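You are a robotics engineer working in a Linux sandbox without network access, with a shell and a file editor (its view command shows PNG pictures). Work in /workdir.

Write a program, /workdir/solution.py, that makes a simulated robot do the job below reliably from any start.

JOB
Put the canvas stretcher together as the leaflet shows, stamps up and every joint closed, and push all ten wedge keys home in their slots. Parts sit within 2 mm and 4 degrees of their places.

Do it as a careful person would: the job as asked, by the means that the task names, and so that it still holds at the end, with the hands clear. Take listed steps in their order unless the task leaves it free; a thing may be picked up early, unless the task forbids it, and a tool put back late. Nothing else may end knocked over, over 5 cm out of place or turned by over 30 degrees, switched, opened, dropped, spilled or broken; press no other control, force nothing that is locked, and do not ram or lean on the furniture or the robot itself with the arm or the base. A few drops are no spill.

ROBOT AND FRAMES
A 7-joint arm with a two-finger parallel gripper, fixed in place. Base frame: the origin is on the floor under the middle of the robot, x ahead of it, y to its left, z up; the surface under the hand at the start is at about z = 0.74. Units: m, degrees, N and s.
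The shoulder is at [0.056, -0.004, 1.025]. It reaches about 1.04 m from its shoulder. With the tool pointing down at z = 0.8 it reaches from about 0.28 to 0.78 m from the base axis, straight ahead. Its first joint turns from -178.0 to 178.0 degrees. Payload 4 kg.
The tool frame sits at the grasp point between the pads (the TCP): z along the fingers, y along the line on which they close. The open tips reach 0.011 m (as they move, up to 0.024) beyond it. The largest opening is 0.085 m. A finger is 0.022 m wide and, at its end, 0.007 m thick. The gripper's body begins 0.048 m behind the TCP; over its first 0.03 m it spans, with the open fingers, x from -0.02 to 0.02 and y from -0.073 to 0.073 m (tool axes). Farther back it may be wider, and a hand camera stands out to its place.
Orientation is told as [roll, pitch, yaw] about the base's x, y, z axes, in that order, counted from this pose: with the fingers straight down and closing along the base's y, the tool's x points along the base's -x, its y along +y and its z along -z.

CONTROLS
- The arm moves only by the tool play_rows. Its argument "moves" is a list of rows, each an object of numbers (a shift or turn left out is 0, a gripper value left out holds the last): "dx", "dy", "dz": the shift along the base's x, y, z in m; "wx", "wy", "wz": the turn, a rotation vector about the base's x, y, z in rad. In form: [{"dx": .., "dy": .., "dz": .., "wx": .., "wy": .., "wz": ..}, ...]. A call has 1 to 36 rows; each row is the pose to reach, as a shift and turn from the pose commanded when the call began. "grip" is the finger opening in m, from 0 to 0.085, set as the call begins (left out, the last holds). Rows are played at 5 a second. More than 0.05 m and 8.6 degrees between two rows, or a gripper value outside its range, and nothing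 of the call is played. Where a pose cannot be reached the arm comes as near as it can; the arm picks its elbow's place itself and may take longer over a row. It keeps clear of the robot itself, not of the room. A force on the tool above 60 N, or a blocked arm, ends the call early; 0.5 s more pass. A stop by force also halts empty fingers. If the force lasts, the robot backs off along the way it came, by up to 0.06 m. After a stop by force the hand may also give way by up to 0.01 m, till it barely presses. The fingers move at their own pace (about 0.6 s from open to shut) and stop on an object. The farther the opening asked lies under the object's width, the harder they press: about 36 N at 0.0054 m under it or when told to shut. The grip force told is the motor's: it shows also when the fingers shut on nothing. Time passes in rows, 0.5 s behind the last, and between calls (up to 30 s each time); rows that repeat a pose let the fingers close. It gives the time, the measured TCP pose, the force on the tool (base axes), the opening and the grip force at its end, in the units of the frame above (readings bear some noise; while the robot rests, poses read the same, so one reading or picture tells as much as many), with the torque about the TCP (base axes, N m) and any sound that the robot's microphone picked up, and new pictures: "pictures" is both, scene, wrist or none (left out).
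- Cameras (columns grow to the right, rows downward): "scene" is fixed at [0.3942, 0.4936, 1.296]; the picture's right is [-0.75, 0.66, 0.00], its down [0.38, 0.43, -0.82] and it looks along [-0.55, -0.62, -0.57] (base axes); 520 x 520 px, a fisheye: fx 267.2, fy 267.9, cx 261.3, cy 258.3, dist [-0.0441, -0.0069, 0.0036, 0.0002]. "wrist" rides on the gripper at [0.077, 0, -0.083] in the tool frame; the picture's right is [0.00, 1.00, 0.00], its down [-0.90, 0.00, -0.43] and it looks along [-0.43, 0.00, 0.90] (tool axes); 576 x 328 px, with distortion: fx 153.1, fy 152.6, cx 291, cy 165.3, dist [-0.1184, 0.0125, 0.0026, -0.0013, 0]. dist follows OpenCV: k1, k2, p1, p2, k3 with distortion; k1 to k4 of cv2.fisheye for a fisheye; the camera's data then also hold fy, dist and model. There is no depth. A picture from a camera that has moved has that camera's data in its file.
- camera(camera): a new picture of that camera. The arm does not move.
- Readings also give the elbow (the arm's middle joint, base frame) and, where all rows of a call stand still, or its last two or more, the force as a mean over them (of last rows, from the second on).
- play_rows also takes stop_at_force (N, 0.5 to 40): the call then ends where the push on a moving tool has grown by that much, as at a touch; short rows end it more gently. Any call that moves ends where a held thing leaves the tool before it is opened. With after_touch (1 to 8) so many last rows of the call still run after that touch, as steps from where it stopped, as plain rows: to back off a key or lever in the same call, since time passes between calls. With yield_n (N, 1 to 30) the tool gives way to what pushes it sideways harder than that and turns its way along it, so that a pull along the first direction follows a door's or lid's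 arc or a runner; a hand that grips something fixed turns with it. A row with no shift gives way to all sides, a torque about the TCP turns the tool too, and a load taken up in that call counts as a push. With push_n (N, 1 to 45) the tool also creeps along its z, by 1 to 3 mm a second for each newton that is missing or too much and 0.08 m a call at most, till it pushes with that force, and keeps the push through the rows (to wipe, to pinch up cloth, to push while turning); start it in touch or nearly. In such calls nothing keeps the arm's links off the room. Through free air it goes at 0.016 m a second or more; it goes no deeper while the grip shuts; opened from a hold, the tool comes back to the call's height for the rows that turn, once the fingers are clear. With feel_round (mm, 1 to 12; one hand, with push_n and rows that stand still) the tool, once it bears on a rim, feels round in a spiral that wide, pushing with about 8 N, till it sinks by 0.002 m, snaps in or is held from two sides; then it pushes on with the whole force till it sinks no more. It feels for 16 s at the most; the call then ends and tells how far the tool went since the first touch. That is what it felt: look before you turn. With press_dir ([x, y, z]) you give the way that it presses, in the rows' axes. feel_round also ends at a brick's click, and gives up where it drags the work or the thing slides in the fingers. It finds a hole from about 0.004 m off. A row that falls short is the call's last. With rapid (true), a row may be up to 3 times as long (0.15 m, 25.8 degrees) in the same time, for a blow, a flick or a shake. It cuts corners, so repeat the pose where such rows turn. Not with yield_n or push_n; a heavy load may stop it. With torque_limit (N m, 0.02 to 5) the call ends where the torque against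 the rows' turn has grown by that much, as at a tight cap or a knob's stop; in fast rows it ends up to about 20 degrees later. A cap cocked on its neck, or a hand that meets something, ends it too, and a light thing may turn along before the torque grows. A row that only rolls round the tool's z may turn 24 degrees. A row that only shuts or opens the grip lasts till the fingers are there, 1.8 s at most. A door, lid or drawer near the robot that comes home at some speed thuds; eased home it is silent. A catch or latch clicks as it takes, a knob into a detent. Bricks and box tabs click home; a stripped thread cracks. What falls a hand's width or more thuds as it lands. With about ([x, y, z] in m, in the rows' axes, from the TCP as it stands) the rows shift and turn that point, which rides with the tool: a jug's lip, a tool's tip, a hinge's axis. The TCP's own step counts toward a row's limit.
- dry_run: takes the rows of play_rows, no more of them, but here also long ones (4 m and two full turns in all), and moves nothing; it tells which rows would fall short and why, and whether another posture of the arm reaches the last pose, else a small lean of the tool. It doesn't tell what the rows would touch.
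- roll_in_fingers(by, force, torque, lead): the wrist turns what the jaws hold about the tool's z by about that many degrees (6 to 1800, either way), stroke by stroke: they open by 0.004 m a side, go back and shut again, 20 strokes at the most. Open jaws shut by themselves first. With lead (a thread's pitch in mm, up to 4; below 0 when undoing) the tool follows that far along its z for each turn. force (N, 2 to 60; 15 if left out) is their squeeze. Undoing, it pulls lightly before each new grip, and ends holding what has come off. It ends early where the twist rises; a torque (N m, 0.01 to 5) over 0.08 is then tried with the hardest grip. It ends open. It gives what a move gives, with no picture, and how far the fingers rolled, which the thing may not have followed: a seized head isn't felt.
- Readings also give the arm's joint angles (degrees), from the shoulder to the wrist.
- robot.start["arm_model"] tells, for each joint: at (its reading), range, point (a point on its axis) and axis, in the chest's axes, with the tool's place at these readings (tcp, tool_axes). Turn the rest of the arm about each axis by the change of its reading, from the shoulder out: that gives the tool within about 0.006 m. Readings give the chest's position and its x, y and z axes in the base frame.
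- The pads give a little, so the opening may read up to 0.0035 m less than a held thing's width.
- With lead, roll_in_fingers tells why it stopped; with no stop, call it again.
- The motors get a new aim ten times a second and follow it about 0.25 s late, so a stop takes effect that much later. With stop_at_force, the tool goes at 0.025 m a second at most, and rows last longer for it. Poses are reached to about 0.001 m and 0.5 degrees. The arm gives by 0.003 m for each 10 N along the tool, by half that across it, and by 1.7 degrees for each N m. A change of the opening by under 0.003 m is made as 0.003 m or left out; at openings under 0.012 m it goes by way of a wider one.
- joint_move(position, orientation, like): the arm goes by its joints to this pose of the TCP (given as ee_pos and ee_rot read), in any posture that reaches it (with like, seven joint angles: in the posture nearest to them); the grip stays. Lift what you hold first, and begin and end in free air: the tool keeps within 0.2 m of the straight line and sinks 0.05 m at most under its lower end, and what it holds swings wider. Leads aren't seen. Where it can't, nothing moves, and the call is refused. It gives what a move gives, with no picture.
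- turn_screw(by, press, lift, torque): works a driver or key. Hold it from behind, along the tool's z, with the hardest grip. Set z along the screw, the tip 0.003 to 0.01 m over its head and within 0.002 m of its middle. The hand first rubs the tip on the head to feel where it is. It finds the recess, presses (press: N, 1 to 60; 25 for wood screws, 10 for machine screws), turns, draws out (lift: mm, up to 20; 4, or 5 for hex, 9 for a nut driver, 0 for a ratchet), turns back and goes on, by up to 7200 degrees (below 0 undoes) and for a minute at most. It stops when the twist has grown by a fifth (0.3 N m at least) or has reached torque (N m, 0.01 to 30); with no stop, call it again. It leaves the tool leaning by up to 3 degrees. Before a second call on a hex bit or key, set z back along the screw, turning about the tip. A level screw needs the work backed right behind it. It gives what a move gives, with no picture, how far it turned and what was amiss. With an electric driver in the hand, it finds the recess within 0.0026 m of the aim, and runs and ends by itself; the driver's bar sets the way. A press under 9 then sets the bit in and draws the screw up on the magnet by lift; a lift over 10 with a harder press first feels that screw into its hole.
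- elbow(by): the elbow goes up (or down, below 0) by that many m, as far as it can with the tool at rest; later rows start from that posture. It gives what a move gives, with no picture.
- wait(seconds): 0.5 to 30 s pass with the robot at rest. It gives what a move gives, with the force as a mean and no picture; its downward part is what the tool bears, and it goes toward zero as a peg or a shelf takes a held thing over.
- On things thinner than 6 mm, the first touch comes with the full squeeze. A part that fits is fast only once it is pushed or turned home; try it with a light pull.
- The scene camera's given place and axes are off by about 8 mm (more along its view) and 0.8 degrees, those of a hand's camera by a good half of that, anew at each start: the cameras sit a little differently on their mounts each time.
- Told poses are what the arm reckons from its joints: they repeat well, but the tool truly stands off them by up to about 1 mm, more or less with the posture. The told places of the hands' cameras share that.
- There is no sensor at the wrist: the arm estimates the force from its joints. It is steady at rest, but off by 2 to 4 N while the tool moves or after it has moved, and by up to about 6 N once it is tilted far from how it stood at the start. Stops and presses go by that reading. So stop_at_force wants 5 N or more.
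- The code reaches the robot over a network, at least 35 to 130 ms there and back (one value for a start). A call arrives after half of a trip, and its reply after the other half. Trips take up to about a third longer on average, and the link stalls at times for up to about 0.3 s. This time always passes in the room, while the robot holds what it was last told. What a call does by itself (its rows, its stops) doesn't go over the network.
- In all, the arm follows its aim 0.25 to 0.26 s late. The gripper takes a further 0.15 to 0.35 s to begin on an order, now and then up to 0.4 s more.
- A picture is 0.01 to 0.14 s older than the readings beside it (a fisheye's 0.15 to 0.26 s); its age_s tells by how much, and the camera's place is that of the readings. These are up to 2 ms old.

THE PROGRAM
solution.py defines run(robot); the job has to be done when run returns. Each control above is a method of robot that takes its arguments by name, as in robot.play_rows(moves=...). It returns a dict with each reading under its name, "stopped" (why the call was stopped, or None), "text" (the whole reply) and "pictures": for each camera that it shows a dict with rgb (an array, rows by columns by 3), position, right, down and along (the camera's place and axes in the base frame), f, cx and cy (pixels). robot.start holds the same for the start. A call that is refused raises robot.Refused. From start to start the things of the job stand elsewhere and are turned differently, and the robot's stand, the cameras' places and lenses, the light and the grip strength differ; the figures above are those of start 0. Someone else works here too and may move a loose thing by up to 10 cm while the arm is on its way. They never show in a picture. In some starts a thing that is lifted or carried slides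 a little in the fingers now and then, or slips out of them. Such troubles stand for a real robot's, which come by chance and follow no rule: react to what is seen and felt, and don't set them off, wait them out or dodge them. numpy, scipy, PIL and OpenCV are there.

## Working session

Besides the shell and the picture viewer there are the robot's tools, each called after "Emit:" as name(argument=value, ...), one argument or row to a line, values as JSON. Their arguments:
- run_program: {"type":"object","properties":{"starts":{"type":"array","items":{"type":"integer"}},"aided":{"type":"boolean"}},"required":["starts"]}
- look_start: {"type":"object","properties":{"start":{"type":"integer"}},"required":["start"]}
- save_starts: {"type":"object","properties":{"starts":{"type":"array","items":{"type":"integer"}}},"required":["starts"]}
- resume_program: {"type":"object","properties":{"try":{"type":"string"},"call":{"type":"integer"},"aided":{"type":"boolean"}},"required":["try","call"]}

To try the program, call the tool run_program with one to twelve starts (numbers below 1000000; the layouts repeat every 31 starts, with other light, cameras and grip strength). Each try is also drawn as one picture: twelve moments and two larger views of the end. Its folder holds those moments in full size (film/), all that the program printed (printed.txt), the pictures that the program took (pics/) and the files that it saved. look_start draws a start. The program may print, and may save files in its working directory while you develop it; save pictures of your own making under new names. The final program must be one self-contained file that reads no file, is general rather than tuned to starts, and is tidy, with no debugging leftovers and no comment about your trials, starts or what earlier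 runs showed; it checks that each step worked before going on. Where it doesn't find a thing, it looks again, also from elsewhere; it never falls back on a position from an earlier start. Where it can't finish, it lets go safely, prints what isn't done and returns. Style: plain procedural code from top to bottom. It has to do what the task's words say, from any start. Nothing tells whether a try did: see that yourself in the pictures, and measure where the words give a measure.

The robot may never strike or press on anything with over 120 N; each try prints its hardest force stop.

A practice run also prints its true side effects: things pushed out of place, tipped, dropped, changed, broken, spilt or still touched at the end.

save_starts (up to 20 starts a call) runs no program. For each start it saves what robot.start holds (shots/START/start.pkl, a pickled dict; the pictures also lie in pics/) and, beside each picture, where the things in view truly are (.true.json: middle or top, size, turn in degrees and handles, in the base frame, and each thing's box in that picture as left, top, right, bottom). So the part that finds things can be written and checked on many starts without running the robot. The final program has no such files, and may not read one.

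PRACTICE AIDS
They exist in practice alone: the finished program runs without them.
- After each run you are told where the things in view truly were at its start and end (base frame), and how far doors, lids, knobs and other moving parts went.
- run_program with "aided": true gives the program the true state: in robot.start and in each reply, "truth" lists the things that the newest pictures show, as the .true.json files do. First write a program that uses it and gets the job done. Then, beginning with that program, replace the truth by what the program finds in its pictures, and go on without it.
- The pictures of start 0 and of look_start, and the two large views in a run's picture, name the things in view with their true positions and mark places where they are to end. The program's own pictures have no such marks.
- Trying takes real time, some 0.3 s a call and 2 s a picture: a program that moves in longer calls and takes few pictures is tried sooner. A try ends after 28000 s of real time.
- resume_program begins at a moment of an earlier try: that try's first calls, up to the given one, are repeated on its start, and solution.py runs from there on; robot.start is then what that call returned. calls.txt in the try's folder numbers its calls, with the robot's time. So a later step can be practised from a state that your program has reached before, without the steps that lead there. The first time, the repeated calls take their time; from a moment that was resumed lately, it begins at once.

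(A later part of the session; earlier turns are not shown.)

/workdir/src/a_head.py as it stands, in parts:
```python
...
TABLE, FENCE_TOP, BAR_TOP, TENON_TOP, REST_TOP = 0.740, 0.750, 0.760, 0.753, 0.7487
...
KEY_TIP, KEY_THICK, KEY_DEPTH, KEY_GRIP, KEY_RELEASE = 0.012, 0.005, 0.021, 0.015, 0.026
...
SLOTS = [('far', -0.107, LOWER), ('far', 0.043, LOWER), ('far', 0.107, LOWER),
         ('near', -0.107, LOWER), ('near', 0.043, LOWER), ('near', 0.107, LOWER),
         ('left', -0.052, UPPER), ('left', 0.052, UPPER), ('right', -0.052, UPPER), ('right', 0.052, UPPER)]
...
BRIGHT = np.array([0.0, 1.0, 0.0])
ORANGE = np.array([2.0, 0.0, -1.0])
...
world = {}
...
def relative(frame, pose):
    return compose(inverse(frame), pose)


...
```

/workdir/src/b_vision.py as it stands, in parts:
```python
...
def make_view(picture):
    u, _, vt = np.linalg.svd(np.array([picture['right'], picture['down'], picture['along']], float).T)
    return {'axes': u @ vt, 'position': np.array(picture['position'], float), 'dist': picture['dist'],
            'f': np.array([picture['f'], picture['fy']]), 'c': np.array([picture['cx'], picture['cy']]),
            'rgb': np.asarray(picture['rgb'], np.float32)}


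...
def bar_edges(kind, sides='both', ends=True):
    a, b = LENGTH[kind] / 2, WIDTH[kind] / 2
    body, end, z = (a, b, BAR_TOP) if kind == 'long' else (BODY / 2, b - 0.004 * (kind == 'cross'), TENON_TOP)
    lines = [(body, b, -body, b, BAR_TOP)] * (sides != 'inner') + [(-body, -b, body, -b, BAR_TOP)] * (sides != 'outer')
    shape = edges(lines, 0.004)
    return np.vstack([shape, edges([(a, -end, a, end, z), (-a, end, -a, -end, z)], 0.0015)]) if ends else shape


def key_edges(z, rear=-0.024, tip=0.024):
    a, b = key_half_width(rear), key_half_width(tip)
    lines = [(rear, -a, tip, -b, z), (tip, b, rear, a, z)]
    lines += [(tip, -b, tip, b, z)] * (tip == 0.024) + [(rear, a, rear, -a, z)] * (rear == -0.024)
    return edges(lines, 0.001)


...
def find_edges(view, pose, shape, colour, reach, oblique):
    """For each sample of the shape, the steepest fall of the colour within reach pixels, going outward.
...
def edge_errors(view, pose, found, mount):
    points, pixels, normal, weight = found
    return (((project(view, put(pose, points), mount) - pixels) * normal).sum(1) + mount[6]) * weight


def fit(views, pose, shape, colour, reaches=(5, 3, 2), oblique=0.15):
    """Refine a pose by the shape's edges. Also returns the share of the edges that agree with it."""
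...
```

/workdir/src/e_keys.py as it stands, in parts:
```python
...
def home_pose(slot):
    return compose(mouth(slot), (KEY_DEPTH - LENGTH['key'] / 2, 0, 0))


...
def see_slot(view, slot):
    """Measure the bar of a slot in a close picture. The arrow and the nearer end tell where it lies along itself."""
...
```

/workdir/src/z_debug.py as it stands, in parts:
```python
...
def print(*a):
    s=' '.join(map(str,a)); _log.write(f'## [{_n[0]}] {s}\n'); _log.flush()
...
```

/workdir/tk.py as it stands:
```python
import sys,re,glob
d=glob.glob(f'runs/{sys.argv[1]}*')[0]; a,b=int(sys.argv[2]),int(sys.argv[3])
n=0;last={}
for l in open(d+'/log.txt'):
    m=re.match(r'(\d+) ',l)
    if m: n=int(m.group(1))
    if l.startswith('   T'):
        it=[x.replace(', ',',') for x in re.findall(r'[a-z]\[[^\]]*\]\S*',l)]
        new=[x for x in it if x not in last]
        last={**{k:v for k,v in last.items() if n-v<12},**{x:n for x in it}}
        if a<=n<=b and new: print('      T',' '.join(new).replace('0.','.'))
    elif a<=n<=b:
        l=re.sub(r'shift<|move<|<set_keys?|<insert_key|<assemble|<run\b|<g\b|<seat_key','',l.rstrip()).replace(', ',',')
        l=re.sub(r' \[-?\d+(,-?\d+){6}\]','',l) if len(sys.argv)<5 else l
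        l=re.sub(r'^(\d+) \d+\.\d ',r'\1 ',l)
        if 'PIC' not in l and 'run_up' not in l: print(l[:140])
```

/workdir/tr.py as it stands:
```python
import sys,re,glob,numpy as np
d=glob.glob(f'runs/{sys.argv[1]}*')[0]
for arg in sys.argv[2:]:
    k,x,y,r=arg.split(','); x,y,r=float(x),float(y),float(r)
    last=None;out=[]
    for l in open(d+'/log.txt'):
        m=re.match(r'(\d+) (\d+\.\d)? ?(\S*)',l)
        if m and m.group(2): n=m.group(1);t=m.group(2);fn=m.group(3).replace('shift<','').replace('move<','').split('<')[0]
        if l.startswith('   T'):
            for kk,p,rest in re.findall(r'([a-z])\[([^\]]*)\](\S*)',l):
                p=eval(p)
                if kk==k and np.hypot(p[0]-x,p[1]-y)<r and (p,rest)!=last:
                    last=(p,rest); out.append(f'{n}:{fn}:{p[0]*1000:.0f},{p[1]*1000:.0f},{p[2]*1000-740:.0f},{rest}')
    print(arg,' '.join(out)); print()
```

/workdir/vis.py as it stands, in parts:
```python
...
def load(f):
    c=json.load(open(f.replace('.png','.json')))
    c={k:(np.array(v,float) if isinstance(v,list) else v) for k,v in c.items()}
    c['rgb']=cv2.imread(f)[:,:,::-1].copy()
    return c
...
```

```bash
cd /workdir; grep '^##' runs/020_start5/log.txt | cut -c1-110 | head -120
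```

```text
## [0] key 1
## [2]   key at [ 0.2316 -0.3155  1.4461  0.7487] shape 0.90 edges 1.00
## [11]   in the hand: -0.3 and 0.6 mm, -0.7 degrees off, edges 0.75
## [22]   4.1 mm high the key is 4.5 mm in, 0.1 aside
## [24]   4.0 mm high the key is 13.1 mm in, 0.6 aside
## [30]   key 0.8 mm short of home, -0.0 mm aside, 0.5 degrees
## [30] key 2
## [33]   key at [ 0.2303  0.3359 -1.274   0.7487] shape 0.92 edges 0.68
## [42]   in the hand: 1.2 and 0.2 mm, 0.3 degrees off, edges 0.91
## [52]   4.0 mm high the key is 3.6 mm in, -0.0 aside
## [54]   3.8 mm high the key is 14.4 mm in, -0.7 aside
## [60]   key 1.1 mm short of home, 0.5 mm aside, 0.7 degrees
## [60] key 3
## [63]   key at [ 0.2831 -0.3227  1.4312  0.7487] shape 0.93 edges 0.93
## [72]   in the hand: 0.5 and 0.0 mm, -2.3 degrees off, edges 0.71
## [83]   4.2 mm high the key is 4.4 mm in, -0.4 aside
## [85]   4.1 mm high the key is 13.8 mm in, -0.2 aside
## [91]   key 1.3 mm short of home, -0.7 mm aside, 0.9 degrees
## [102]   key 1.1 mm short of home, -0.2 mm aside, 2.2 degrees
## [102] key 4
## [105]   key at [ 0.2803  0.3512 -1.2681  0.7487] shape 0.95 edges 0.74
## [114]   in the hand: 0.2 and -0.6 mm, -0.7 degrees off, edges 0.91
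## [125]   3.9 mm high the key is 3.8 mm in, 0.1 aside
## [127]   4.3 mm high the key is 11.8 mm in, 0.4 aside
## [133]   key 1.2 mm short of home, 0.4 mm aside, 1.2 degrees
## [133] key 5
## [136]   key at [ 0.3346 -0.3296  1.4454  0.7487] shape 0.92 edges 1.00
## [145]   in the hand: 1.0 and -0.2 mm, -0.2 degrees off, edges 0.94
## [155]   4.1 mm high the key is 3.6 mm in, -0.2 aside
## [157]   3.9 mm high the key is 12.7 mm in, -1.1 aside
## [163]   key 2.0 mm short of home, 1.3 mm aside, 4.6 degrees
## [172]   key 1.6 mm short of home, -4.7 mm aside, 5.3 degrees
## [182]   key 1.8 mm short of home, -5.0 mm aside, 4.3 degrees
## [193]   key 1.6 mm short of home, -5.1 mm aside, 5.4 degrees
## [201]   key 1.6 mm short of home, -5.2 mm aside, 5.2 degrees
## [212]   there is no key in the slot
## [215]   key at [ 0.3449  0.1259 -3.0546  0.74  ] shape 0.68 edges 0.86
## [215]   drawing the key into the open
## [222]   key at [ 0.3807  0.1349 -3.0586  0.74  ] shape 0.87 edges 1.00
## [231]   in the hand: 0.1 and -0.7 mm, 0.3 degrees off, edges 0.93
## [242]   3.5 mm high the key is 4.6 mm in, 1.5 aside
## [244]   3.8 mm high the key is 12.1 mm in, -1.0 aside
## [250]   key -0.5 mm short of home, 3.3 mm aside, 0.5 degrees
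## [250] key 6
## [253]   key at [ 0.3294  0.3662 -1.2424  0.7487] shape 0.92 edges 0.75
## [262]   in the hand: 0.4 and 0.2 mm, 0.2 degrees off, edges 0.91
## [272]   4.3 mm high the key is 3.2 mm in, 0.5 aside
## [274]   4.0 mm high the key is 13.2 mm in, -0.3 aside
## [280]   key -0.7 mm short of home, 0.6 mm aside, -0.3 degrees
## [284]   far -0.0 0.0 0.00
## [284]   right 0.0 4.6 2.15
## [284]   left 0.0 3.7 -0.18
## [284]   middle 0.0 -3.6 2.05
## [284]   near -8.3 16.5 3.91
## [304]   far -0.0 0.0 0.00
## [304]   right 0.0 0.2 -0.11
## [304]   left 0.0 0.4 -0.05
## [304]   middle 0.0 0.2 -0.24
## [304]   near 0.3 -0.4 0.37
## [304] frame: the worst bar is 1.5 mm from its place
## [324]   far 0.0 -0.0 0.00
## [324]   right 0.0 0.1 -0.16
## [324]   left 0.0 0.6 -0.08
## [324]   middle 0.0 -0.0 0.07
## [324]   near 0.3 -0.3 0.24
## [324] frame: the worst bar is 1.1 mm from its place
## [326]   key 2.0 mm short of home, -0.2 mm aside, 0.0 degrees
## [336]   key 1.0 mm short of home, 0.4 mm aside, 0.1 degrees
## [339]   key 1.4 mm short of home, 0.2 mm aside, 0.8 degrees
## [349]   key 1.1 mm short of home, 0.0 mm aside, 0.2 degrees
## [352]   key 1.5 mm short of home, -0.8 mm aside, 0.6 degrees
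## [364]   key 1.0 mm short of home, 0.3 mm aside, 1.5 degrees
## [368]   key 6.7 mm short of home, -0.3 mm aside, 3.1 degrees
## [380]   key 6.6 mm short of home, -0.9 mm aside, 4.6 degrees
## [390]   key 6.6 mm short of home, -1.5 mm aside, 6.2 degrees
## [401]   key 6.7 mm short of home, -1.4 mm aside, 6.5 degrees
## [413]   key 6.7 mm short of home, -1.6 mm aside, 5.9 degrees
## [424]   key 5.7 mm short of home, -0.8 mm aside, 5.7 degrees
## [427]   there is no key in the slot
## [430]   there is no key in the slot
## [430] key 5
## [434]   key at [0.3572 0.1187 3.0251 0.74  ] shape 0.92 edges 1.00
## [434]   drawing the key into the open
## [441]   key at [ 0.3658  0.184  -3.1329  0.74  ] shape 0.93 edges 1.00
## [458]   key at [0.3728 0.1306 3.0859 0.74  ] shape 0.86 edges 1.00
## [495]   key at [ 0.3862 -0.3366  1.4294  0.7487] shape 0.93 edges 0.97
## [512]   key at [ 0.3795  0.3816 -1.2628  0.7487] shape 0.94 edges 0.85
## [529]   key at [ 0.4376 -0.3434  1.4347  0.7487] shape 0.92 edges 0.96
## [545]   key at [ 0.4288  0.397  -1.258   0.7487] shape 0.95 edges 0.64
## [581]   key at [ 0.4232  0.1505 -1.0551  0.74  ] shape 0.48 edges 0.42
## [586]   the key is not between the fingers
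## [591]   key at [ 0.4152  0.1473 -1.128   0.74  ] shape 0.64 edges 0.41
## [610]   key at [ 0.4226  0.1569 -0.9905  0.74  ] shape 0.42 edges 0.70
## [615]   the key is not between the fingers
## [620]   key at [0.4007 0.1351 2.2382 0.74  ] shape 0.83 edges 0.83
## [622]   key at [0.4005 0.1363 2.2453 0.74  ] shape 0.66 edges 0.84
## [624]   key at [0.401  0.1354 2.2391 0.74  ] shape 0.67 edges 0.88
## [629]   the key is not between the fingers
## [634]   key at [0.4074 0.1441 2.2694 0.74  ] shape 0.94 edges 0.78
## [647]   key at [0.4162 0.1499 1.2934 0.74  ] shape 0.87 edges 0.62
## [652]   the key is not between the fingers
## [657]   key at [0.4144 0.1512 1.3446 0.74  ] shape 0.61 edges 0.69
## [662]   the key is not between the fingers
## [665] not done: a key would not go into the near bar
```

```bash
cd /workdir; python tk.py 020 122 215 | cut -c1-170
```

```text
      T w[.367,-.026,.746]90/0
      T w[.366,-.026,.746]90/0
124 advance<slide_in d=[-4.9,0.0,0.0] [0.3763,-0.0266,0.7681] [0.0,-0.4,0.5] F[2.7,0.6,0.5] op0.0221
      T w[.361,-.027,.746]90/0
## [125]   3.9 mm high the key is 3.8 mm in,0.1 aside
126 advance<slide_in d=[-9.2,0.0,0.0] [0.3672,-0.0268,0.7685] [-0.1,-0.4,0.5] F[2.1,0.5,-1.0] op0.0221
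      T l[.319,.08,.75]90/0 w[.352,-.027,.747]90/0
## [127]   4.3 mm high the key is 11.8 mm in,0.4 aside
128 advance<slide_in d=[-10.2,0.1,0.0] [0.3568,-0.0268,0.7683] [0.0,-0.4,0.5] F[2.5,0.8,-2.4] op0.0221
      T l[.319,.08,.75]89/0 w[.342,-.027,.747]90/0
129 grip<let_go d=[0.0,0.0,0.0] [0.3569,-0.0268,0.7683] [0.0,-0.4,0.5] F[2.6,0.9,-1.8] op0.0265
      T w[.342,-.027,.746]90/2
130 let_go d=[-0.2,-0.0,30.0] [0.3564,-0.0273,0.7987] [0.0,-0.5,0.5] F[1.5,0.3,-1.7] op0.0265
131 rise<let_go d=[0.0,0.0,16.3] [0.3563,-0.0269,0.8147] [0.0,-0.5,0.5] F[0.6,0.2,-2.8] op0.0265
132 travel<look_at<key_error d=[70.5,0.3,-2.7] [0.427,-0.0263,0.8113] [-0.2,0.3,-0.3] F[-0.1,1.9,-0.9] op0.0265
## [133]   key 1.2 mm short of home,0.4 mm aside,1.2 degrees
## [133] key 5
134 rise<look_at<see_key d=[0.0,0.0,3.7] [0.4275,-0.0268,0.8158] [-0.2,0.0,-0.4] F[-0.1,1.1,-1.5] op0.0265
135 travel<look_at<see_key d=[-168.2,-290.0,1.2] [0.2583,-0.3167,0.8164] [0.2,-0.3,170.2] F[0.4,2.0,-1.6] op0.0265
## [136]   key at [ 0.3346 -0.3296  1.4454  0.7487] shape 0.92 edges 1.00
137 travel<grasp_key d=[74.4,-27.8,-11.4] [0.3328,-0.3446,0.8055] [-0.2,0.2,-97.5] F[0.0,0.5,-1.1] op0.0323
138 grasp_key d=[-0.1,0.1,-18.9] [0.3328,-0.3437,0.786] [0.1,-0.1,-96.9] F[0.8,0.3,0.5] op0.0323
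139 feel<grasp_key d=[-0.1,-0.8,-25.7] [0.3326,-0.3439,0.7724] [0.1,-0.1,-97.0] F[1.6,-0.8,1.2] op0.0323 stopped in row 4: the force on the 
140 grasp_key d=[0.0,0.0,1.5] [0.3327,-0.3449,0.7735] [0.1,-0.2,-97.0] F[1.7,-0.6,-0.1] op0.0323
141 grip<grasp_key d=[0.0,0.0,0.0] [0.3327,-0.3449,0.7735] [0.1,-0.2,-97.0] F[1.7,-0.7,0.1] op0.0221
      T w[.334,-.329,.752]-7/0
142 grasp_key d=[0.0,0.0,23.5] [0.333,-0.3447,0.7982] [0.2,-0.2,-97.0] F[0.5,0.6,-1.5] op0.0221
      T w[.335,-.329,.776]-7/0
143 travel<carry_key<touch_down d=[63.4,468.4,-1.2] [0.3963,0.1237,0.7957] [0.3,-0.3,-0.2] F[0.1,0.5,-1.6] op0.0221
144 feel<touch_down d=[0.1,-0.0,-40.1] [0.3967,0.1234,0.7643] [0.0,-0.5,-0.4] F[-0.5,-1.0,0.0] op0.0221 stopped in row 6: the force on the t
      T w[.381,.123,.743]90/0
## [145]   in the hand: 1.0 and -0.2 mm,-0.2 degrees off,edges 0.94
146 insert_key d=[0.0,0.0,4.0] [0.3962,0.1234,0.7688] [0.0,-0.5,-0.4] F[-1.4,-0.4,-1.5] op0.0221
      T w[.38,.123,.747]90/0
      T w[.378,.124,.746]90/0
      T w[.376,.123,.746]90/0
      T w[.374,.123,.746]90/0
      T w[.372,.123,.747]90/0
      T w[.37,.123,.747]90/0
      T w[.368,.123,.747]90/0
      T w[.368,.121,.746]96/1
154 advance<slide_in d=[-5.8,0.0,0.0] [0.3764,0.1236,0.7684] [0.0,-0.5,-0.3] F[1.3,0.6,-2.1] op0.0221
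      T w[.363,.121,.746]95/1
## [155]   4.1 mm high the key is 3.6 mm in,-0.2 aside
156 advance<slide_in d=[-9.4,0.1,0.0] [0.3673,0.1239,0.7682] [0.0,-0.5,-0.3] F[2.0,0.4,-1.3] op0.0221
      T l[.311,.08,.75]92/0 w[.34,-.026,.746]93/2 w[.353,.122,.746]95/1
## [157]   3.9 mm high the key is 12.7 mm in,-1.1 aside
158 advance<slide_in d=[-9.3,-0.9,0.0] [0.3576,0.1227,0.7687] [0.0,-0.5,-0.3] F[1.7,-0.5,-1.8] op0.0221
      T s[.42,-.077,.75]180/0 l[.304,.079,.75]95/0 w[.338,-.025,.746]96/2 w[.344,.121,.747]95/1
159 grip<let_go d=[0.0,0.0,0.0] [0.3576,0.1228,0.7687] [0.0,-0.5,-0.3] F[1.4,-0.3,-1.6] op0.0255
      T s[.42,-.077,.75]-180/0 c[.42,.079,.75]0/0 l[.304,.078,.75]95/0 w[.338,-.026,.746]96/2 w[.344,.121,.742]95/0
160 let_go d=[-0.3,0.0,30.0] [0.3573,0.1223,0.7988] [0.0,-0.6,-0.4] F[0.9,1.0,-2.0] op0.0255
161 rise<let_go d=[0.0,0.0,16.2] [0.3568,0.1225,0.8144] [0.0,-0.6,-0.3] F[1.9,1.5,-2.3] op0.0255
162 travel<look_at<key_error d=[70.2,0.1,-2.4] [0.4278,0.1222,0.8117] [0.1,0.2,-0.4] F[1.2,1.0,-0.4] op0.0255
## [163]   key 2.0 mm short of home,1.3 mm aside,4.6 degrees
164 travel<regrip d=[-67.9,1.4,-6.7] [0.3594,0.1238,0.8052] [0.0,-0.2,-0.3] F[-0.1,0.8,-1.4] op0.0255
165 settle<regrip d=[0.5,-0.2,-29.6] [0.3596,0.1239,0.7756] [0.0,0.0,-0.3] F[-0.8,-0.1,-1.3] op0.0255
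166 feel<regrip d=[0.3,-0.3,-8.0] [0.3606,0.1239,0.7678] [0.0,0.0,-0.3] F[0.3,0.5,-1.4] op0.0255
167 grip<regrip d=[0.0,0.0,0.0] [0.3607,0.1238,0.7689] [0.0,0.0,-0.3] F[-0.2,-0.3,2.3] op0.0
      T w[.344,.122,.742]95/0
168 grip<let_go<regrip d=[0.0,0.0,0.0] [0.3608,0.1237,0.7679] [0.0,-0.1,-0.3] F[0.2,0.5,-1.6] op0.0258
169 let_go<regrip d=[-0.1,0.0,30.0] [0.36,0.124,0.7982] [-0.1,-0.1,-0.3] F[1.1,1.1,-2.1] op0.0258
170 rise<let_go<regrip d=[0.0,0.0,16.8] [0.3605,0.1243,0.8151] [0.0,-0.1,-0.3] F[0.8,1.0,-1.2] op0.0258
171 travel<look_at<key_error d=[66.5,-1.7,-3.1] [0.4268,0.1213,0.8111] [0.0,0.6,-0.8] F[1.2,1.0,-1.5] op0.0258
## [172]   key 1.6 mm short of home,-4.7 mm aside,5.3 degrees
173 travel<pinch d=[-92.5,-3.6,-6.1] [0.3344,0.1182,0.8058] [0.0,-0.4,-90.2] F[1.3,0.2,-1.1] op0.0772
174 settle<pinch d=[-0.1,-0.5,-27.9] [0.3336,0.1181,0.7777] [-0.1,0.1,-90.2] F[0.7,-0.1,-0.3] op0.0772
175 settle<pinch d=[0.7,-0.4,0.2] [0.3352,0.1168,0.778] [-0.1,0.1,-90.7] F[0.3,0.8,-0.5] op0.0772
176 settle<pinch d=[-0.9,0.9,-0.1] [0.3341,0.1181,0.7779] [-0.1,-0.4,-90.2] F[0.3,0.1,-0.4] op0.0772
177 feel<pinch d=[0.2,-0.4,-20.0] [0.3347,0.1183,0.7738] [-0.2,-0.3,-90.2] F[0.9,0.9,2.0] op0.0775 stopped in row 2: the force on the tool c
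      T w[.338,-.026,.746]96/3
178 grip<let_go<pinch d=[0.0,0.0,0.0] [0.3344,0.1183,0.7738] [-0.2,-0.4,-90.2] F[1.0,1.1,1.8] op0.0775
179 let_go<pinch d=[0.1,0.2,30.0] [0.3342,0.1185,0.8037] [0.0,-0.4,-90.2] F[0.9,1.7,-1.1] op0.0772
180 rise<let_go<pinch d=[0.0,0.0,11.3] [0.3336,0.1181,0.8151] [0.0,-0.4,-90.2] F[1.0,1.8,-1.4] op0.0772
181 travel<look_at<key_error d=[93.4,-1.0,-3.1] [0.4276,0.1174,0.8117] [0.1,0.2,-0.5] F[0.1,-1.6,-2.0] op0.0772
## [182]   key 1.8 mm short of home,-5.0 mm aside,4.3 degrees
183 travel<regrip d=[-67.9,6.8,-6.7] [0.3593,0.1244,0.8053] [0.0,-0.1,-0.2] F[0.8,0.6,-1.3] op0.0258
184 settle<regrip d=[0.4,-0.2,-29.7] [0.36,0.1242,0.7748] [0.0,0.0,-0.2] F[-0.1,0.8,0.6] op0.0258
185 settle<regrip d=[-0.3,0.0,0.8] [0.3603,0.1244,0.7758] [0.0,0.0,-0.7] F[0.5,0.8,-0.1] op0.0258
186 settle<regrip d=[-0.6,-0.2,-0.2] [0.3589,0.1242,0.7759] [0.0,0.0,-0.2] F[0.7,0.3,-0.2] op0.0258
187 feel<regrip d=[0.8,0.0,-8.3] [0.3596,0.1245,0.7675] [0.0,0.0,-0.2] F[0.9,0.8,0.6] op0.0258
188 grip<regrip d=[0.0,0.0,0.0] [0.3596,0.1245,0.7688] [0.0,0.0,-0.2] F[1.5,1.0,5.2] op0.0
189 grip<let_go<regrip d=[0.0,0.0,0.0] [0.3596,0.1246,0.7689] [0.0,0.0,-0.2] F[1.3,1.3,0.7] op0.0258
190 let_go<regrip d=[-0.0,-0.0,30.0] [0.36,0.1238,0.7976] [0.0,-0.1,-0.2] F[0.1,-0.4,-1.2] op0.0258
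191 rise<let_go<regrip d=[0.0,0.0,17.4] [0.3598,0.1241,0.8156] [0.0,-0.1,-0.2] F[-1.4,1.1,-2.0] op0.0258
192 travel<look_at<key_error d=[67.2,-7.0,-3.6] [0.4273,0.1163,0.8113] [0.1,0.2,-0.3] F[1.2,0.3,-2.1] op0.0258
## [193]   key 1.6 mm short of home,-5.1 mm aside,5.4 degrees
194 travel<pinch d=[-93.0,1.4,-6.3] [0.3343,0.1181,0.805] [-0.1,-0.1,-90.8] F[1.7,-1.0,-1.7] op0.0772
195 settle<pinch d=[-0.0,-0.4,-27.1] [0.3345,0.1181,0.7779] [-0.1,-0.1,-90.3] F[1.3,-1.2,0.1] op0.0772
196 feel<pinch d=[-0.2,-0.4,-20.0] [0.3336,0.1183,0.7735] [-0.2,0.0,-90.3] F[2.9,-1.3,0.9] op0.0775 stopped in row 2: the force on the tool 
      T w[.338,-.026,.746]96/3
197 grip<let_go<pinch d=[0.0,0.0,0.0] [0.3336,0.1183,0.7736] [-0.2,0.0,-90.3] F[2.7,-1.2,0.3] op0.0775
198 let_go<pinch d=[0.1,-0.0,30.0] [0.3341,0.1184,0.8034] [0.0,-0.1,-90.2] F[1.0,-0.1,-1.6] op0.0772
199 rise<let_go<pinch d=[0.0,0.0,11.6] [0.3337,0.118,0.8148] [0.0,-0.1,-90.3] F[0.3,-0.4,-1.2] op0.0772
200 travel<look_at<key_error d=[93.3,-0.9,-2.8] [0.4279,0.1164,0.8119] [-0.1,0.3,-0.3] F[3.5,-0.2,-0.1] op0.0772
## [201]   key 1.6 mm short of home,-5.2 mm aside,5.2 degrees
202 travel<regrip d=[-68.3,8.4,-6.9] [0.3595,0.1254,0.8056] [-0.1,0.0,-0.4] F[0.6,-1.2,-0.4] op0.0265
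203 settle<regrip d=[0.1,-0.6,-30.0] [0.3591,0.1255,0.7753] [-0.1,0.0,-0.4] F[1.6,0.7,-2.5] op0.0265
204 settle<regrip d=[0.5,-0.7,0.3] [0.3596,0.1241,0.7757] [0.3,0.0,-0.4] F[1.4,0.6,-2.2] op0.0265
205 settle<regrip d=[-0.0,0.7,-0.1] [0.3603,0.1253,0.7756] [-0.1,0.0,-0.4] F[1.4,0.9,-2.6] op0.0265
206 feel<regrip d=[-0.7,-0.5,-8.0] [0.3591,0.1243,0.7673] [-0.1,0.1,-0.4] F[2.1,1.7,-2.0] op0.0265
207 grip<regrip d=[0.0,0.0,0.0] [0.3592,0.1245,0.7688] [-0.1,0.0,-0.4] F[1.4,1.1,2.3] op0.0
208 grip<let_go<regrip d=[0.0,0.0,0.0] [0.3592,0.1244,0.769] [-0.1,0.0,-0.4] F[2.4,0.9,-1.6] op0.0258
      T w[.344,.126,.742]95/0
209 let_go<regrip d=[0.0,0.1,30.0] [0.3588,0.1247,0.7976] [-0.1,0.0,-0.4] F[1.7,1.0,-3.7] op0.0258
210 rise<let_go<regrip d=[0.0,0.0,17.4] [0.3593,0.1246,0.8156] [-0.1,-0.1,-0.5] F[0.9,-0.3,-2.1] op0.0258
211 travel<look_at<key_error d=[67.7,-7.5,-3.6] [0.4273,0.1162,0.8108] [-0.1,0.3,-0.4] F[0.0,0.4,-1.7] op0.0258
## [212]   there is no key in the slot
213 rise<look_at<see_key d=[0.0,0.0,4.2] [0.4265,0.1165,0.8161] [-0.1,0.0,-0.4] F[0.2,0.6,-0.8] op0.0258
214 travel<look_at<see_key d=[-62.0,-70.5,0.9] [0.3649,0.0466,0.8162] [0.1,0.2,-90.2] F[1.7,0.3,-0.8] op0.0258
      T w[.386,-.336,.751]-8/0 w[.437,-.343,.751]-8/0
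## [215]   key at [ 0.3449  0.1259 -3.0546  0.74  ] shape 0.68 edges 0.86
## [215]   drawing the key into the open
```

```bash
cd /workdir; python tk.py 020 365 392 | cut -c1-170; python tk.py 020 434 497 | grep -v 'settle\|rise' | cut -c1-150
```

```text
365 rise<look_at<key_error d=[0.0,0.0,2.7] [0.4143,-0.0262,0.8145] [-0.1,-0.1,-179.9] F[-0.6,1.0,-1.5] op0.0255
366 travel<look_at<key_error d=[13.4,0.9,-2.3] [0.4279,-0.0261,0.8125] [0.0,-0.1,15.5] F[0.3,0.5,-1.9] op0.0255
367 travel<look_at<key_error d=[1.2,0.1,-0.2] [0.4293,-0.0257,0.8126] [-0.1,0.0,0.4] F[0.7,-0.4,-2.3] op0.0255
## [368]   key 6.7 mm short of home,-0.3 mm aside,3.1 degrees
369 travel<regrip d=[-63.8,1.4,-7.6] [0.3661,-0.025,0.804] [0.1,0.0,-0.1] F[0.4,1.4,0.5] op0.0255
370 settle<regrip d=[-0.6,0.7,-28.4] [0.365,-0.0238,0.7752] [0.1,0.0,0.4] F[0.9,0.1,-0.3] op0.0255
371 settle<regrip d=[0.5,-0.5,0.4] [0.366,-0.0238,0.7765] [0.1,0.0,-0.1] F[-0.2,0.5,-0.6] op0.0255
372 settle<regrip d=[-0.5,-0.5,-0.9] [0.3649,-0.0244,0.7751] [-0.3,0.0,0.2] F[-0.3,0.5,-1.0] op0.0255
373 feel<regrip d=[0.6,0.1,-7.5] [0.3653,-0.0243,0.7681] [-0.3,0.0,0.1] F[0.7,0.9,-0.5] op0.0255
374 grip<regrip d=[0.0,0.0,0.0] [0.3664,-0.0244,0.7682] [-0.3,0.0,0.1] F[0.5,0.9,-0.6] op0.0221
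375 advance<regrip d=[-8.5,-1.4,0.0] [0.3577,-0.0257,0.7682] [-0.3,0.0,0.1] F[0.6,0.8,-1.7] op0.0221
      T l[.315,.08,.75]88/0 w[.341,-.027,.746]93/3 w[.356,.119,.744]81/5
376 grip<let_go<regrip d=[0.0,0.0,0.0] [0.3577,-0.0258,0.7682] [-0.3,0.0,0.1] F[0.6,0.9,-1.8] op0.0255
377 let_go<regrip d=[-0.0,0.2,30.0] [0.3571,-0.0255,0.7977] [-0.3,-0.1,0.1] F[0.3,1.4,-1.2] op0.0255
378 rise<let_go<regrip d=[0.0,0.0,17.3] [0.3574,-0.0255,0.8157] [-0.2,-0.1,0.2] F[0.2,-0.2,-1.7] op0.0255
379 travel<look_at<key_error d=[70.5,-0.3,-3.7] [0.4273,-0.026,0.8114] [0.1,0.1,0.1] F[-0.3,0.2,-0.7] op0.0255
## [380]   key 6.6 mm short of home,-0.9 mm aside,4.6 degrees
381 travel<regrip d=[-70.7,1.4,-6.4] [0.357,-0.025,0.8047] [-0.3,0.2,-1.8] F[0.9,-0.3,-0.5] op0.0255
382 settle<regrip d=[-0.4,0.4,-29.1] [0.3565,-0.0248,0.7759] [0.2,-0.3,-1.7] F[-0.8,0.4,-2.5] op0.0255
383 feel<regrip d=[0.1,0.2,-8.3] [0.3566,-0.0239,0.7672] [0.2,-0.3,-1.8] F[-0.5,0.1,-1.6] op0.0255
384 grip<regrip d=[0.0,0.0,0.0] [0.3567,-0.0245,0.7682] [0.2,-0.3,-1.4] F[1.1,-0.4,0.4] op0.0221
      T s[.42,.235,.75]0/0 w[.341,-.026,.746]94/3 w[.356,.12,.744]81/5
385 advance<regrip d=[-7.9,-2.9,0.0] [0.3487,-0.0271,0.768] [0.2,-0.3,-1.5] F[0.9,0.6,-1.6] op0.0221
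      T s[.42,-.076,.75]-179/0 c[.42,.079,.75]1/0 l[.309,.078,.75]87/0 w[.333,-.029,.746]94/3 w[.356,.118,.742]83/0
386 grip<let_go<regrip d=[0.0,0.0,0.0] [0.3486,-0.0271,0.7679] [0.2,-0.3,-1.5] F[0.6,0.6,-1.6] op0.0255
      T w[.333,-.029,.746]93/3
387 let_go<regrip d=[-0.2,-0.1,30.0] [0.3491,-0.0275,0.7979] [0.2,-0.4,-1.5] F[1.6,1.0,-1.6] op0.0255
388 rise<let_go<regrip d=[0.0,0.0,17.1] [0.3492,-0.0274,0.8149] [0.2,-0.4,-1.5] F[0.0,-0.1,-0.6] op0.0255
389 travel<look_at<key_error d=[69.7,-1.9,-2.9] [0.4182,-0.0294,0.8115] [0.0,0.3,-1.5] F[0.3,1.4,-1.7] op0.0255
## [390]   key 6.6 mm short of home,-1.5 mm aside,6.2 degrees
391 travel<regrip d=[-70.3,3.1,-6.5] [0.3483,-0.0258,0.805] [0.1,-0.1,-2.9] F[0.3,0.7,-2.0] op0.0255
392 settle<regrip d=[-0.4,-0.5,-29.4] [0.3476,-0.0268,0.7764] [0.0,0.0,-3.4] F[0.8,0.0,-0.7] op0.0255
## [434]   key at [0.3572 0.1187 3.0251 0.74  ] shape 0.92 edges 1.00
## [434]   drawing the key into the open
435 travel<drag_key d=[24.2,84.7,-8.9] [0.3571,0.119,0.8076] [-0.2,-0.1,173.4] F[2.3,-1.1,-2.0] op0.0
436 feel<drag_key d=[-0.0,-0.0,-52.0] [0.3572,0.1186,0.7688] [-0.3,0.0,173.5] F[-0.5,0.3,-1.0] op0.0 stopped in row 7: the force on the tool
437 drag_key d=[26.0,15.0,0.0] [0.3825,0.1332,0.7688] [-0.2,-0.1,173.5] F[-1.8,-2.1,5.7] op0.0
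      T w[.377,.131,.742]83/0
440 travel<look_at<see_key d=[-44.3,-35.8,2.1] [0.3392,0.0981,0.8176] [0.0,0.0,-95.2] F[0.5,0.6,-1.7] op0.0
## [441]   key at [ 0.3658  0.184  -3.1329  0.74  ] shape 0.93 edges 1.00
442 travel<grasp_key d=[41.6,86.0,-12.6] [0.381,0.1835,0.8047] [-0.1,0.1,0.8] F[0.2,0.0,-2.2] op0.032
443 grasp_key d=[-0.2,0.6,-18.1] [0.3805,0.1842,0.7863] [0.0,0.1,0.2] F[0.5,-0.5,-2.4] op0.032
444 feel<grasp_key d=[0.3,-0.1,-34.7] [0.3804,0.1842,0.7635] [0.0,0.1,0.2] F[-0.7,-0.9,-1.6] op0.032 stopped in row 5: the force on the tool
445 grasp_key d=[0.0,0.0,1.5] [0.3803,0.1842,0.7646] [0.0,0.0,0.2] F[-0.3,-0.8,-2.9] op0.032
446 grip<grasp_key d=[0.0,0.0,0.0] [0.3803,0.1842,0.7646] [0.0,0.0,0.2] F[-0.3,-0.9,-2.8] op0.0221
      T w[.365,.184,.743]91/0
447 grasp_key d=[0.0,0.0,32.4] [0.3808,0.1843,0.7979] [0.0,0.0,0.2] F[0.1,0.5,-3.0] op0.0221
      T w[.365,.184,.776]91/0
448 travel<carry_key<touch_down d=[-8.5,-76.1,-0.9] [0.3715,0.1077,0.7969] [0.2,-0.7,-5.1] F[-1.3,0.9,-2.0] op0.0221
      T w[.356,.109,.775]86/1
449 feel<touch_down d=[0.8,0.5,-41.3] [0.3722,0.1087,0.7834] [0.1,-0.6,-5.0] F[-0.9,0.7,-2.0] op0.0221 stopped in row 3: the force on the to
      T w[.357,.11,.761]86/1
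      T w[.357,.109,.775]86/1
451 travel<carry_key<lay_key d=[48.7,30.3,-0.3] [0.4216,0.1392,0.7978] [0.2,-0.4,-89.7] F[-0.2,-0.8,-0.9] op0.0221
      T w[.421,.154,.775]1/1
452 feel<lay_key d=[-0.6,-0.2,-42.2] [0.42,0.1383,0.7647] [0.2,-0.4,-89.6] F[-0.2,-1.9,-0.6] op0.0221 stopped in row 6: the force on the too
      T w[.419,.154,.743]1/0
453 lay_key d=[0.0,0.0,0.8] [0.4211,0.1384,0.7656] [0.2,-0.4,-89.6] F[0.0,-1.5,-1.7] op0.0221
      T w[.42,.154,.744]1/0
454 grip<let_go<lay_key d=[0.0,0.0,0.0] [0.4201,0.1386,0.7658] [0.2,-0.4,-89.6] F[0.7,-1.2,-2.5] op0.0316
      T w[.419,.153,.742]2/0 w[.372,.13,.742]86/0
455 let_go<lay_key d=[-0.1,0.2,30.0] [0.4202,0.1386,0.7959] [0.3,-0.3,-89.7] F[1.4,0.8,-2.3] op0.0316
      T w[.372,.13,.742]87/0
457 travel<look_at<see_key d=[-46.0,-81.7,2.4] [0.374,0.0568,0.8166] [-0.1,0.1,-96.7] F[0.6,1.6,-1.0] op0.0316
      T w[.437,-.343,.751]-8/0
## [458]   key at [0.3728 0.1306 3.0859 0.74  ] shape 0.86 edges 1.00
459 travel<grasp_key d=[13.8,73.0,-11.6] [0.3882,0.1302,0.8051] [-0.3,0.1,-3.2] F[1.0,-0.7,-1.1] op0.0316
460 grasp_key d=[-0.4,-0.4,-18.5] [0.3879,0.1296,0.7864] [0.1,0.1,-3.2] F[1.4,-0.2,-1.2] op0.0316
461 feel<grasp_key d=[-0.1,0.2,-34.8] [0.3871,0.1291,0.7635] [0.1,0.1,-3.3] F[1.4,0.2,0.1] op0.0316 stopped in row 5: the force on the tool 
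462 grasp_key d=[0.0,0.0,1.5] [0.3876,0.1297,0.7649] [0.2,0.1,-3.3] F[2.1,-0.8,-1.2] op0.0316
463 grip<grasp_key d=[0.0,0.0,0.0] [0.3877,0.1297,0.765] [0.2,0.1,-3.3] F[2.2,-0.7,-1.1] op0.0221
      T w[.372,.13,.743]88/0
464 grasp_key d=[0.0,0.0,32.0] [0.3872,0.1296,0.7972] [0.2,0.1,-3.3] F[-0.8,-1.4,-1.5] op0.0221
      T w[.371,.13,.775]88/0
465 travel<carry_key<touch_down d=[-14.9,-21.4,-0.2] [0.3725,0.1082,0.7971] [0.1,-0.7,-5.0] F[-0.2,1.0,-1.3] op0.0221
      T w[.357,.109,.774]86/1
466 feel<touch_down d=[-0.2,0.0,-41.5] [0.3725,0.1078,0.784] [-0.1,-0.6,-5.0] F[0.5,0.7,0.2] op0.0221 stopped in row 3: the force on the too
      T w[.357,.109,.761]86/1
      T w[.357,.11,.775]86/1
468 travel<carry_key<lay_key d=[48.2,30.5,-0.3] [0.4209,0.1395,0.7965] [0.0,-0.2,-90.0] F[1.4,-0.4,0.2] op0.0221
      T w[.42,.155,.774]1/0
469 feel<lay_key d=[0.1,-0.5,-40.9] [0.4206,0.1386,0.7701] [0.0,-0.2,-89.9] F[-0.1,0.7,-0.1] op0.0221 stopped in row 6: the force on the too
      T w[.419,.154,.743]2/0 w[.42,.154,.748]1/0
470 lay_key d=[0.0,0.0,0.8] [0.4205,0.1385,0.771] [0.0,-0.2,-89.9] F[-0.6,1.0,-1.0] op0.0221
      T w[.42,.154,.749]1/0
471 grip<let_go<lay_key d=[0.0,0.0,0.0] [0.4206,0.1385,0.7711] [0.0,-0.2,-89.9] F[-0.6,1.0,-1.0] op0.0316
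      T w[.42,.154,.747]1/0
472 let_go<lay_key d=[-0.0,0.1,30.0] [0.4207,0.1387,0.8017] [0.1,-0.1,-90.0] F[-0.3,0.6,-1.6] op0.0316
474 travel<look_at<see_key d=[-0.3,-61.7,2.9] [0.421,0.0773,0.8173] [0.0,0.0,-89.9] F[1.6,0.6,-3.0] op0.0316
      T w[.437,-.343,.751]-8/0
476 travel<look_at<see_key d=[0.0,-0.3,139.7] [0.4207,0.077,0.957] [0.1,-0.2,-89.9] F[1.2,0.1,-1.1] op0.0316
478 straighten<high_view<survey d=[0,0,0] [0.2178,-0.2771,1.0704] [0.0,0.0,120.0] F[2.1,0.9,-0.7] op0.0316
480 straighten<high_view<survey d=[0,0,0] [0.3587,-0.108,1.0697] [0.1,0.2,160.1] F[0.9,0.3,-3.2] op0.0316
482 straighten<high_view<survey d=[0,0,0] [0.3581,0.1104,1.0701] [0.2,-0.1,-159.7] F[-1.3,0.1,-0.6] op0.0316
      T w[.428,.397,.751]-163/0
484 straighten<high_view<survey d=[0,0,0] [0.2172,0.2776,1.07] [0.1,-0.2,-119.7] F[0.5,1.1,-0.7] op0.0316
486 straighten<high_view<survey d=[0,0,0] [0.3985,0.406,1.0697] [0.1,18.8,-129.9] F[-2.1,-0.4,-1.8] op0.0316
488 straighten<high_view<survey d=[0,0,0] [0.5644,0.155,1.0696] [-0.2,18.8,-162.8] F[1.6,0.9,-0.6] op0.0316
490 straighten<high_view<survey d=[0,0,0] [0.5647,-0.1547,1.0698] [0.1,18.9,162.9] F[2.5,2.1,-2.3] op0.0316
492 straighten<high_view<survey d=[0,0,0] [0.3983,-0.4056,1.0698] [-0.1,19.1,130.2] F[3.0,-0.9,-2.6] op0.0316
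494 travel<look_at<see_key d=[-87.0,84.9,-252.8] [0.3119,-0.3206,0.8171] [0.2,0.0,170.1] F[1.6,1.6,-0.2] op0.0316
## [495]   key at [ 0.3862 -0.3366  1.4294  0.7487] shape 0.93 edges 0.97
496 travel<grasp_key d=[72.2,-30.9,-12.1] [0.3846,-0.3517,0.8052] [-0.2,-0.1,-98.3] F[3.0,1.1,-0.5] op0.0316
497 grasp_key d=[-0.5,0.2,-18.6] [0.3836,-0.351,0.7863] [-0.1,-0.2,-98.0] F[3.3,0.0,-1.4] op0.0316
```

```bash
cd /workdir; grep -n -A1 -E '^(14[6-9]|15[0-3]) ' runs/020_start5/log.txt | grep -v '   T' | cut -c1-200; python tr.py 020 w,.497,-.027,.012 w,.497,.188,.012 w,.497,.038,.012 | cut -c1-1500
```

```text
319:146 562.6 shift<insert_key<set_key<g d=[0.0, 0.0, 4.0] [0.3962, 0.1234, 0.7688] [0.0, -0.5, -0.4] F[-1.4, -0.4, -1.5] op0.0221 [-2, 39, -32, 122, 45, 29, 115]  
321:147 563.4 shift<run_up<insert_key<set_key d=[-2.2, -0.3, -0.5] [0.3941, 0.1237, 0.7677] [0.0, -0.5, -0.3] F[-1.0, -0.3, -0.9] op0.0221 [-2, 39, -32, 123, 45, 28, 115]  
323:148 564.1 shift<run_up<insert_key<set_key d=[-2.0, -0.3, 0.3] [0.3918, 0.1227, 0.7677] [0.0, -0.5, -0.3] F[-0.4, -0.3, -1.6] op0.0221 [-2, 39, -31, 123, 45, 28, 114]  
325:149 564.9 shift<run_up<insert_key<set_key d=[-2.0, 0.3, 0.3] [0.3901, 0.1229, 0.768] [0.0, -0.5, -0.4] F[0.9, 0.1, -1.4] op0.0221 [-2, 39, -31, 123, 45, 28, 114]  
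327:150 565.6 shift<run_up<insert_key<set_key d=[-2.0, 0.1, 0.1] [0.3885, 0.1232, 0.7683] [0.0, -0.5, -0.3] F[1.1, 0.0, -2.0] op0.0221 [-2, 39, -31, 124, 45, 28, 114]  
329:151 566.4 shift<run_up<insert_key<set_key d=[-2.0, 0.0, 0.0] [0.3866, 0.1232, 0.7684] [0.0, -0.5, -0.3] F[1.5, -0.3, -2.5] op0.0221 [-2, 39, -31, 124, 45, 27, 114]  
331:152 567.1 shift<run_up<insert_key<set_key d=[-2.0, 0.0, -0.0] [0.3847, 0.1233, 0.7686] [0.0, -0.5, -0.3] F[1.0, -0.7, -2.5] op0.0221 [-2, 39, -31, 124, 45, 27, 113]  
333:153 567.9 shift<run_up<insert_key<set_key d=[-2.0, -0.0, -0.1] [0.3819, 0.1232, 0.7684] [0.0, -0.5, -0.3] F[1.1, -0.4, -2.0] op0.0221 [-1, 38, -31, 125, 46, 27, 113]  
w,.497,-.027,.012 84:advance:489,-27,7,-88/0 86:advance:497,-27,6,-89/0 87:grip:497,-27,6,-89/2 96:grip:497,-28,6,-88/2 97:advance:497,-28,6,-89/2 233:run_up:497,-30,6,-89/2 288:feel:497,-31,6,-89/2 294:feel:496,-27,6,-89/2 359:advance:497,-27,6,-89/2

w,.497,.188,.012 23:advance:489,187,7,-90/0 25:advance:497,187,6,-90/0 26:grip:497,187,6,-89/2 96:grip:496,186,6,-89/2 97:advance:497,186,6,-89/2 230:feel:496,186,6,-89/2 233:run_up:496,184,6,-89/2 246:grip:496,184,6,-90/2 288:feel:496,184,6,-89/2 294:feel:496,187,6,-89/2 331:advance:497,187,6,-89/2 615:grip:497,188,6,-90/2

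w,.497,.038,.012 53:advance:490,36,7,-90/0 53:advance:490,36,6,-90/0 55:advance:497,37,6,-90/0 56:grip:497,37,6,-90/2 96:grip:497,36,6,-90/2 233:run_up:497,34,6,-90/2 294:feel:496,38,6,-90/2 343:grip:496,38,6,-89/2 344:advance:497,38,6,-90/2
```

```bash
cd /workdir; cat > off.py <<'EOF'
import sys,glob,pickle,re
exec(''.join(open(f'src/{n}.py').read() for n in ('a_head','b_vision','c_motion','d_job','e_keys')))
import vis
def pics(run):
    d=glob.glob(f'runs/{run}*')[0]
    L=[(int(l.split()[0]),l.split()[2]) for l in open(d+'/log.txt') if ' PIC ' in l]
    F=sorted(glob.glob(d+'/pics/*wrist.png'),key=lambda f:int(f.split('/')[-1].split('_')[0]))
    return {n:(fn,f) for (n,fn),f in zip(L,F[-len(L):])}
def V(P,n): return make_view(vis.load(P[n][1]))
def W(run,n):
    d=glob.glob(f'runs/{run}*')[0]
    f=[f for f in sorted(glob.glob(d+'/w_0*.pkl')+glob.glob(d+'/w_1*.pkl')) if int(f.split('/')[-1][2:6])<=n][-1]
    world.clear(); world.update(pickle.load(open(f,'rb')))
EOF
cat > t4.py <<'EOF'
from off import *
for run,items in (('020',[(30,0),(60,1),(91,2),(102,2),(133,3),(326,0),(336,0),(339,1),(349,1),(352,2),(364,2)]),('018',[(31,0),(59,1),(88,2),(104,2),(146,3),(195,4),(298,5),(329,6),(374,7)])):
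  P=pics(run)
  for n,k in items:
    W(run,n if run=='020' and n>320 else n); slot=SLOTS[k]; view=V(P,n)
    if run=='020' and n>320: W(run,430); W(run,133)
    see_slot(view,slot); see_slot(view,slot); home=home_pose(slot)
    shape=key_edges(TABLE+slot[2]+KEY_THICK-0.0007,tip=0.0)
    pose,share=fit([view],home,shape,ORANGE,(5,3,2),oblique=0.5)
    r=[]
    for sel in (shape[:,3]<-0.9,shape[:,4]>0.9,shape[:,4]<-0.9):
        f=find_edges(view,pose,shape[sel],ORANGE,2,1); r.append(-np.median(edge_errors(view,pose,f,world['mount'])))
    b=world['placed'][slot[0]]
    e=[]
    for side in ('inner','outer'):
        f=find_edges(view,b['pose'],bar_edges(b['kind'],side,False),BRIGHT,2,1); e.append(-np.median(edge_errors(view,b['pose'],f,world['mount'])))
    print(run,n,k,(relative(home,pose)*(1000,1000,57.3)).round(2),round(share,2),'key wider px',np.round(r,2),'bar',np.round(e,2),'m6',world['mount'][6].round(2))
EOF
python t4.py
```

```text
020 30 0 [-0.81 -0.    0.5 ] 0.99 key wider px [0.06 0.52 0.23] bar [-0.16 -0.03] m6 0.09
020 60 1 [-1.08  0.5   0.69] 1.0 key wider px [0.04 0.22 0.56] bar [-0.03  0.  ] m6 0.09
020 91 2 [-1.26 -0.74  0.9 ] 0.79 key wider px [0.04 1.18 0.14] bar [0.11 0.  ] m6 0.09
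020 102 2 [-1.13 -0.23  2.23] 0.97 key wider px [0.05 0.39 0.48] bar [-0.2  -0.02] m6 0.09
020 133 3 [-1.2   0.4   1.21] 0.96 key wider px [0.02 0.37 0.29] bar [-0.03  0.02] m6 0.09
020 326 0 [-2.   -0.23  0.05] 0.91 key wider px [0.05 0.71 0.2 ] bar [0. 0.] m6 0.09
020 336 0 [-1.    0.35  0.11] 0.97 key wider px [0.05 0.31 0.5 ] bar [-0.02 -0.  ] m6 0.09
020 339 1 [-1.43  0.04  0.38] 0.89 key wider px [0.01 0.83 0.21] bar [-0.08  0.01] m6 0.09
020 349 1 [-1.07  0.01  0.23] 0.81 key wider px [0.01 1.01 0.25] bar [-0.11 -0.  ] m6 0.09
020 352 2 [-1.53 -0.85  0.65] 0.77 key wider px [0.04 1.09 0.18] bar [-0.08 -0.01] m6 0.09
020 364 2 [-1.01  0.27  1.5 ] 0.8 key wider px [0.02 0.15 1.04] bar [-0.29 -0.01] m6 0.09
018 31 0 [-1.32  0.05  1.72] 0.66 key wider px [0.04 0.07 1.52] bar [ 0.02 -0.01] m6 0.05
018 59 1 [-1.19  0.31  0.45] 1.0 key wider px [0.02 0.63 0.09] bar [ 0.48 -0.05] m6 0.05
018 88 2 [-0.98 -0.15 -2.22] 0.69 key wider px [0.02 1.25 0.12] bar [ 0.25 -0.01] m6 0.05
018 104 2 [-1.02 -0.09 -1.56] 0.86 key wider px [0.01 0.97 0.12] bar [ 0.18 -0.08] m6 0.05
018 146 3 [-0.88  0.98  0.75] 0.69 key wider px [0.04 0.02 1.6 ] bar [ 0.07 -0.  ] m6 0.05
018 195 4 [-0.8  -0.24 -1.26] 0.93 key wider px [0.06 0.72 0.28] bar [ 0.05 -0.19] m6 0.05
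018 298 5 [-1.01 -1.08 -2.09] 0.66 key wider px [-0.    1.52  0.05] bar [ 0.1  -0.01] m6 0.05
018 329 6 [-1.41  0.81  0.89] 0.54 key wider px [0.07 0.06 1.51] bar [ 0.2  -0.01] m6 0.05
018 374 7 [-1.03 -0.6  -2.72] 0.66 key wider px [-0.15  0.93  0.66] bar [-0.15 -0.01] m6 0.05
```

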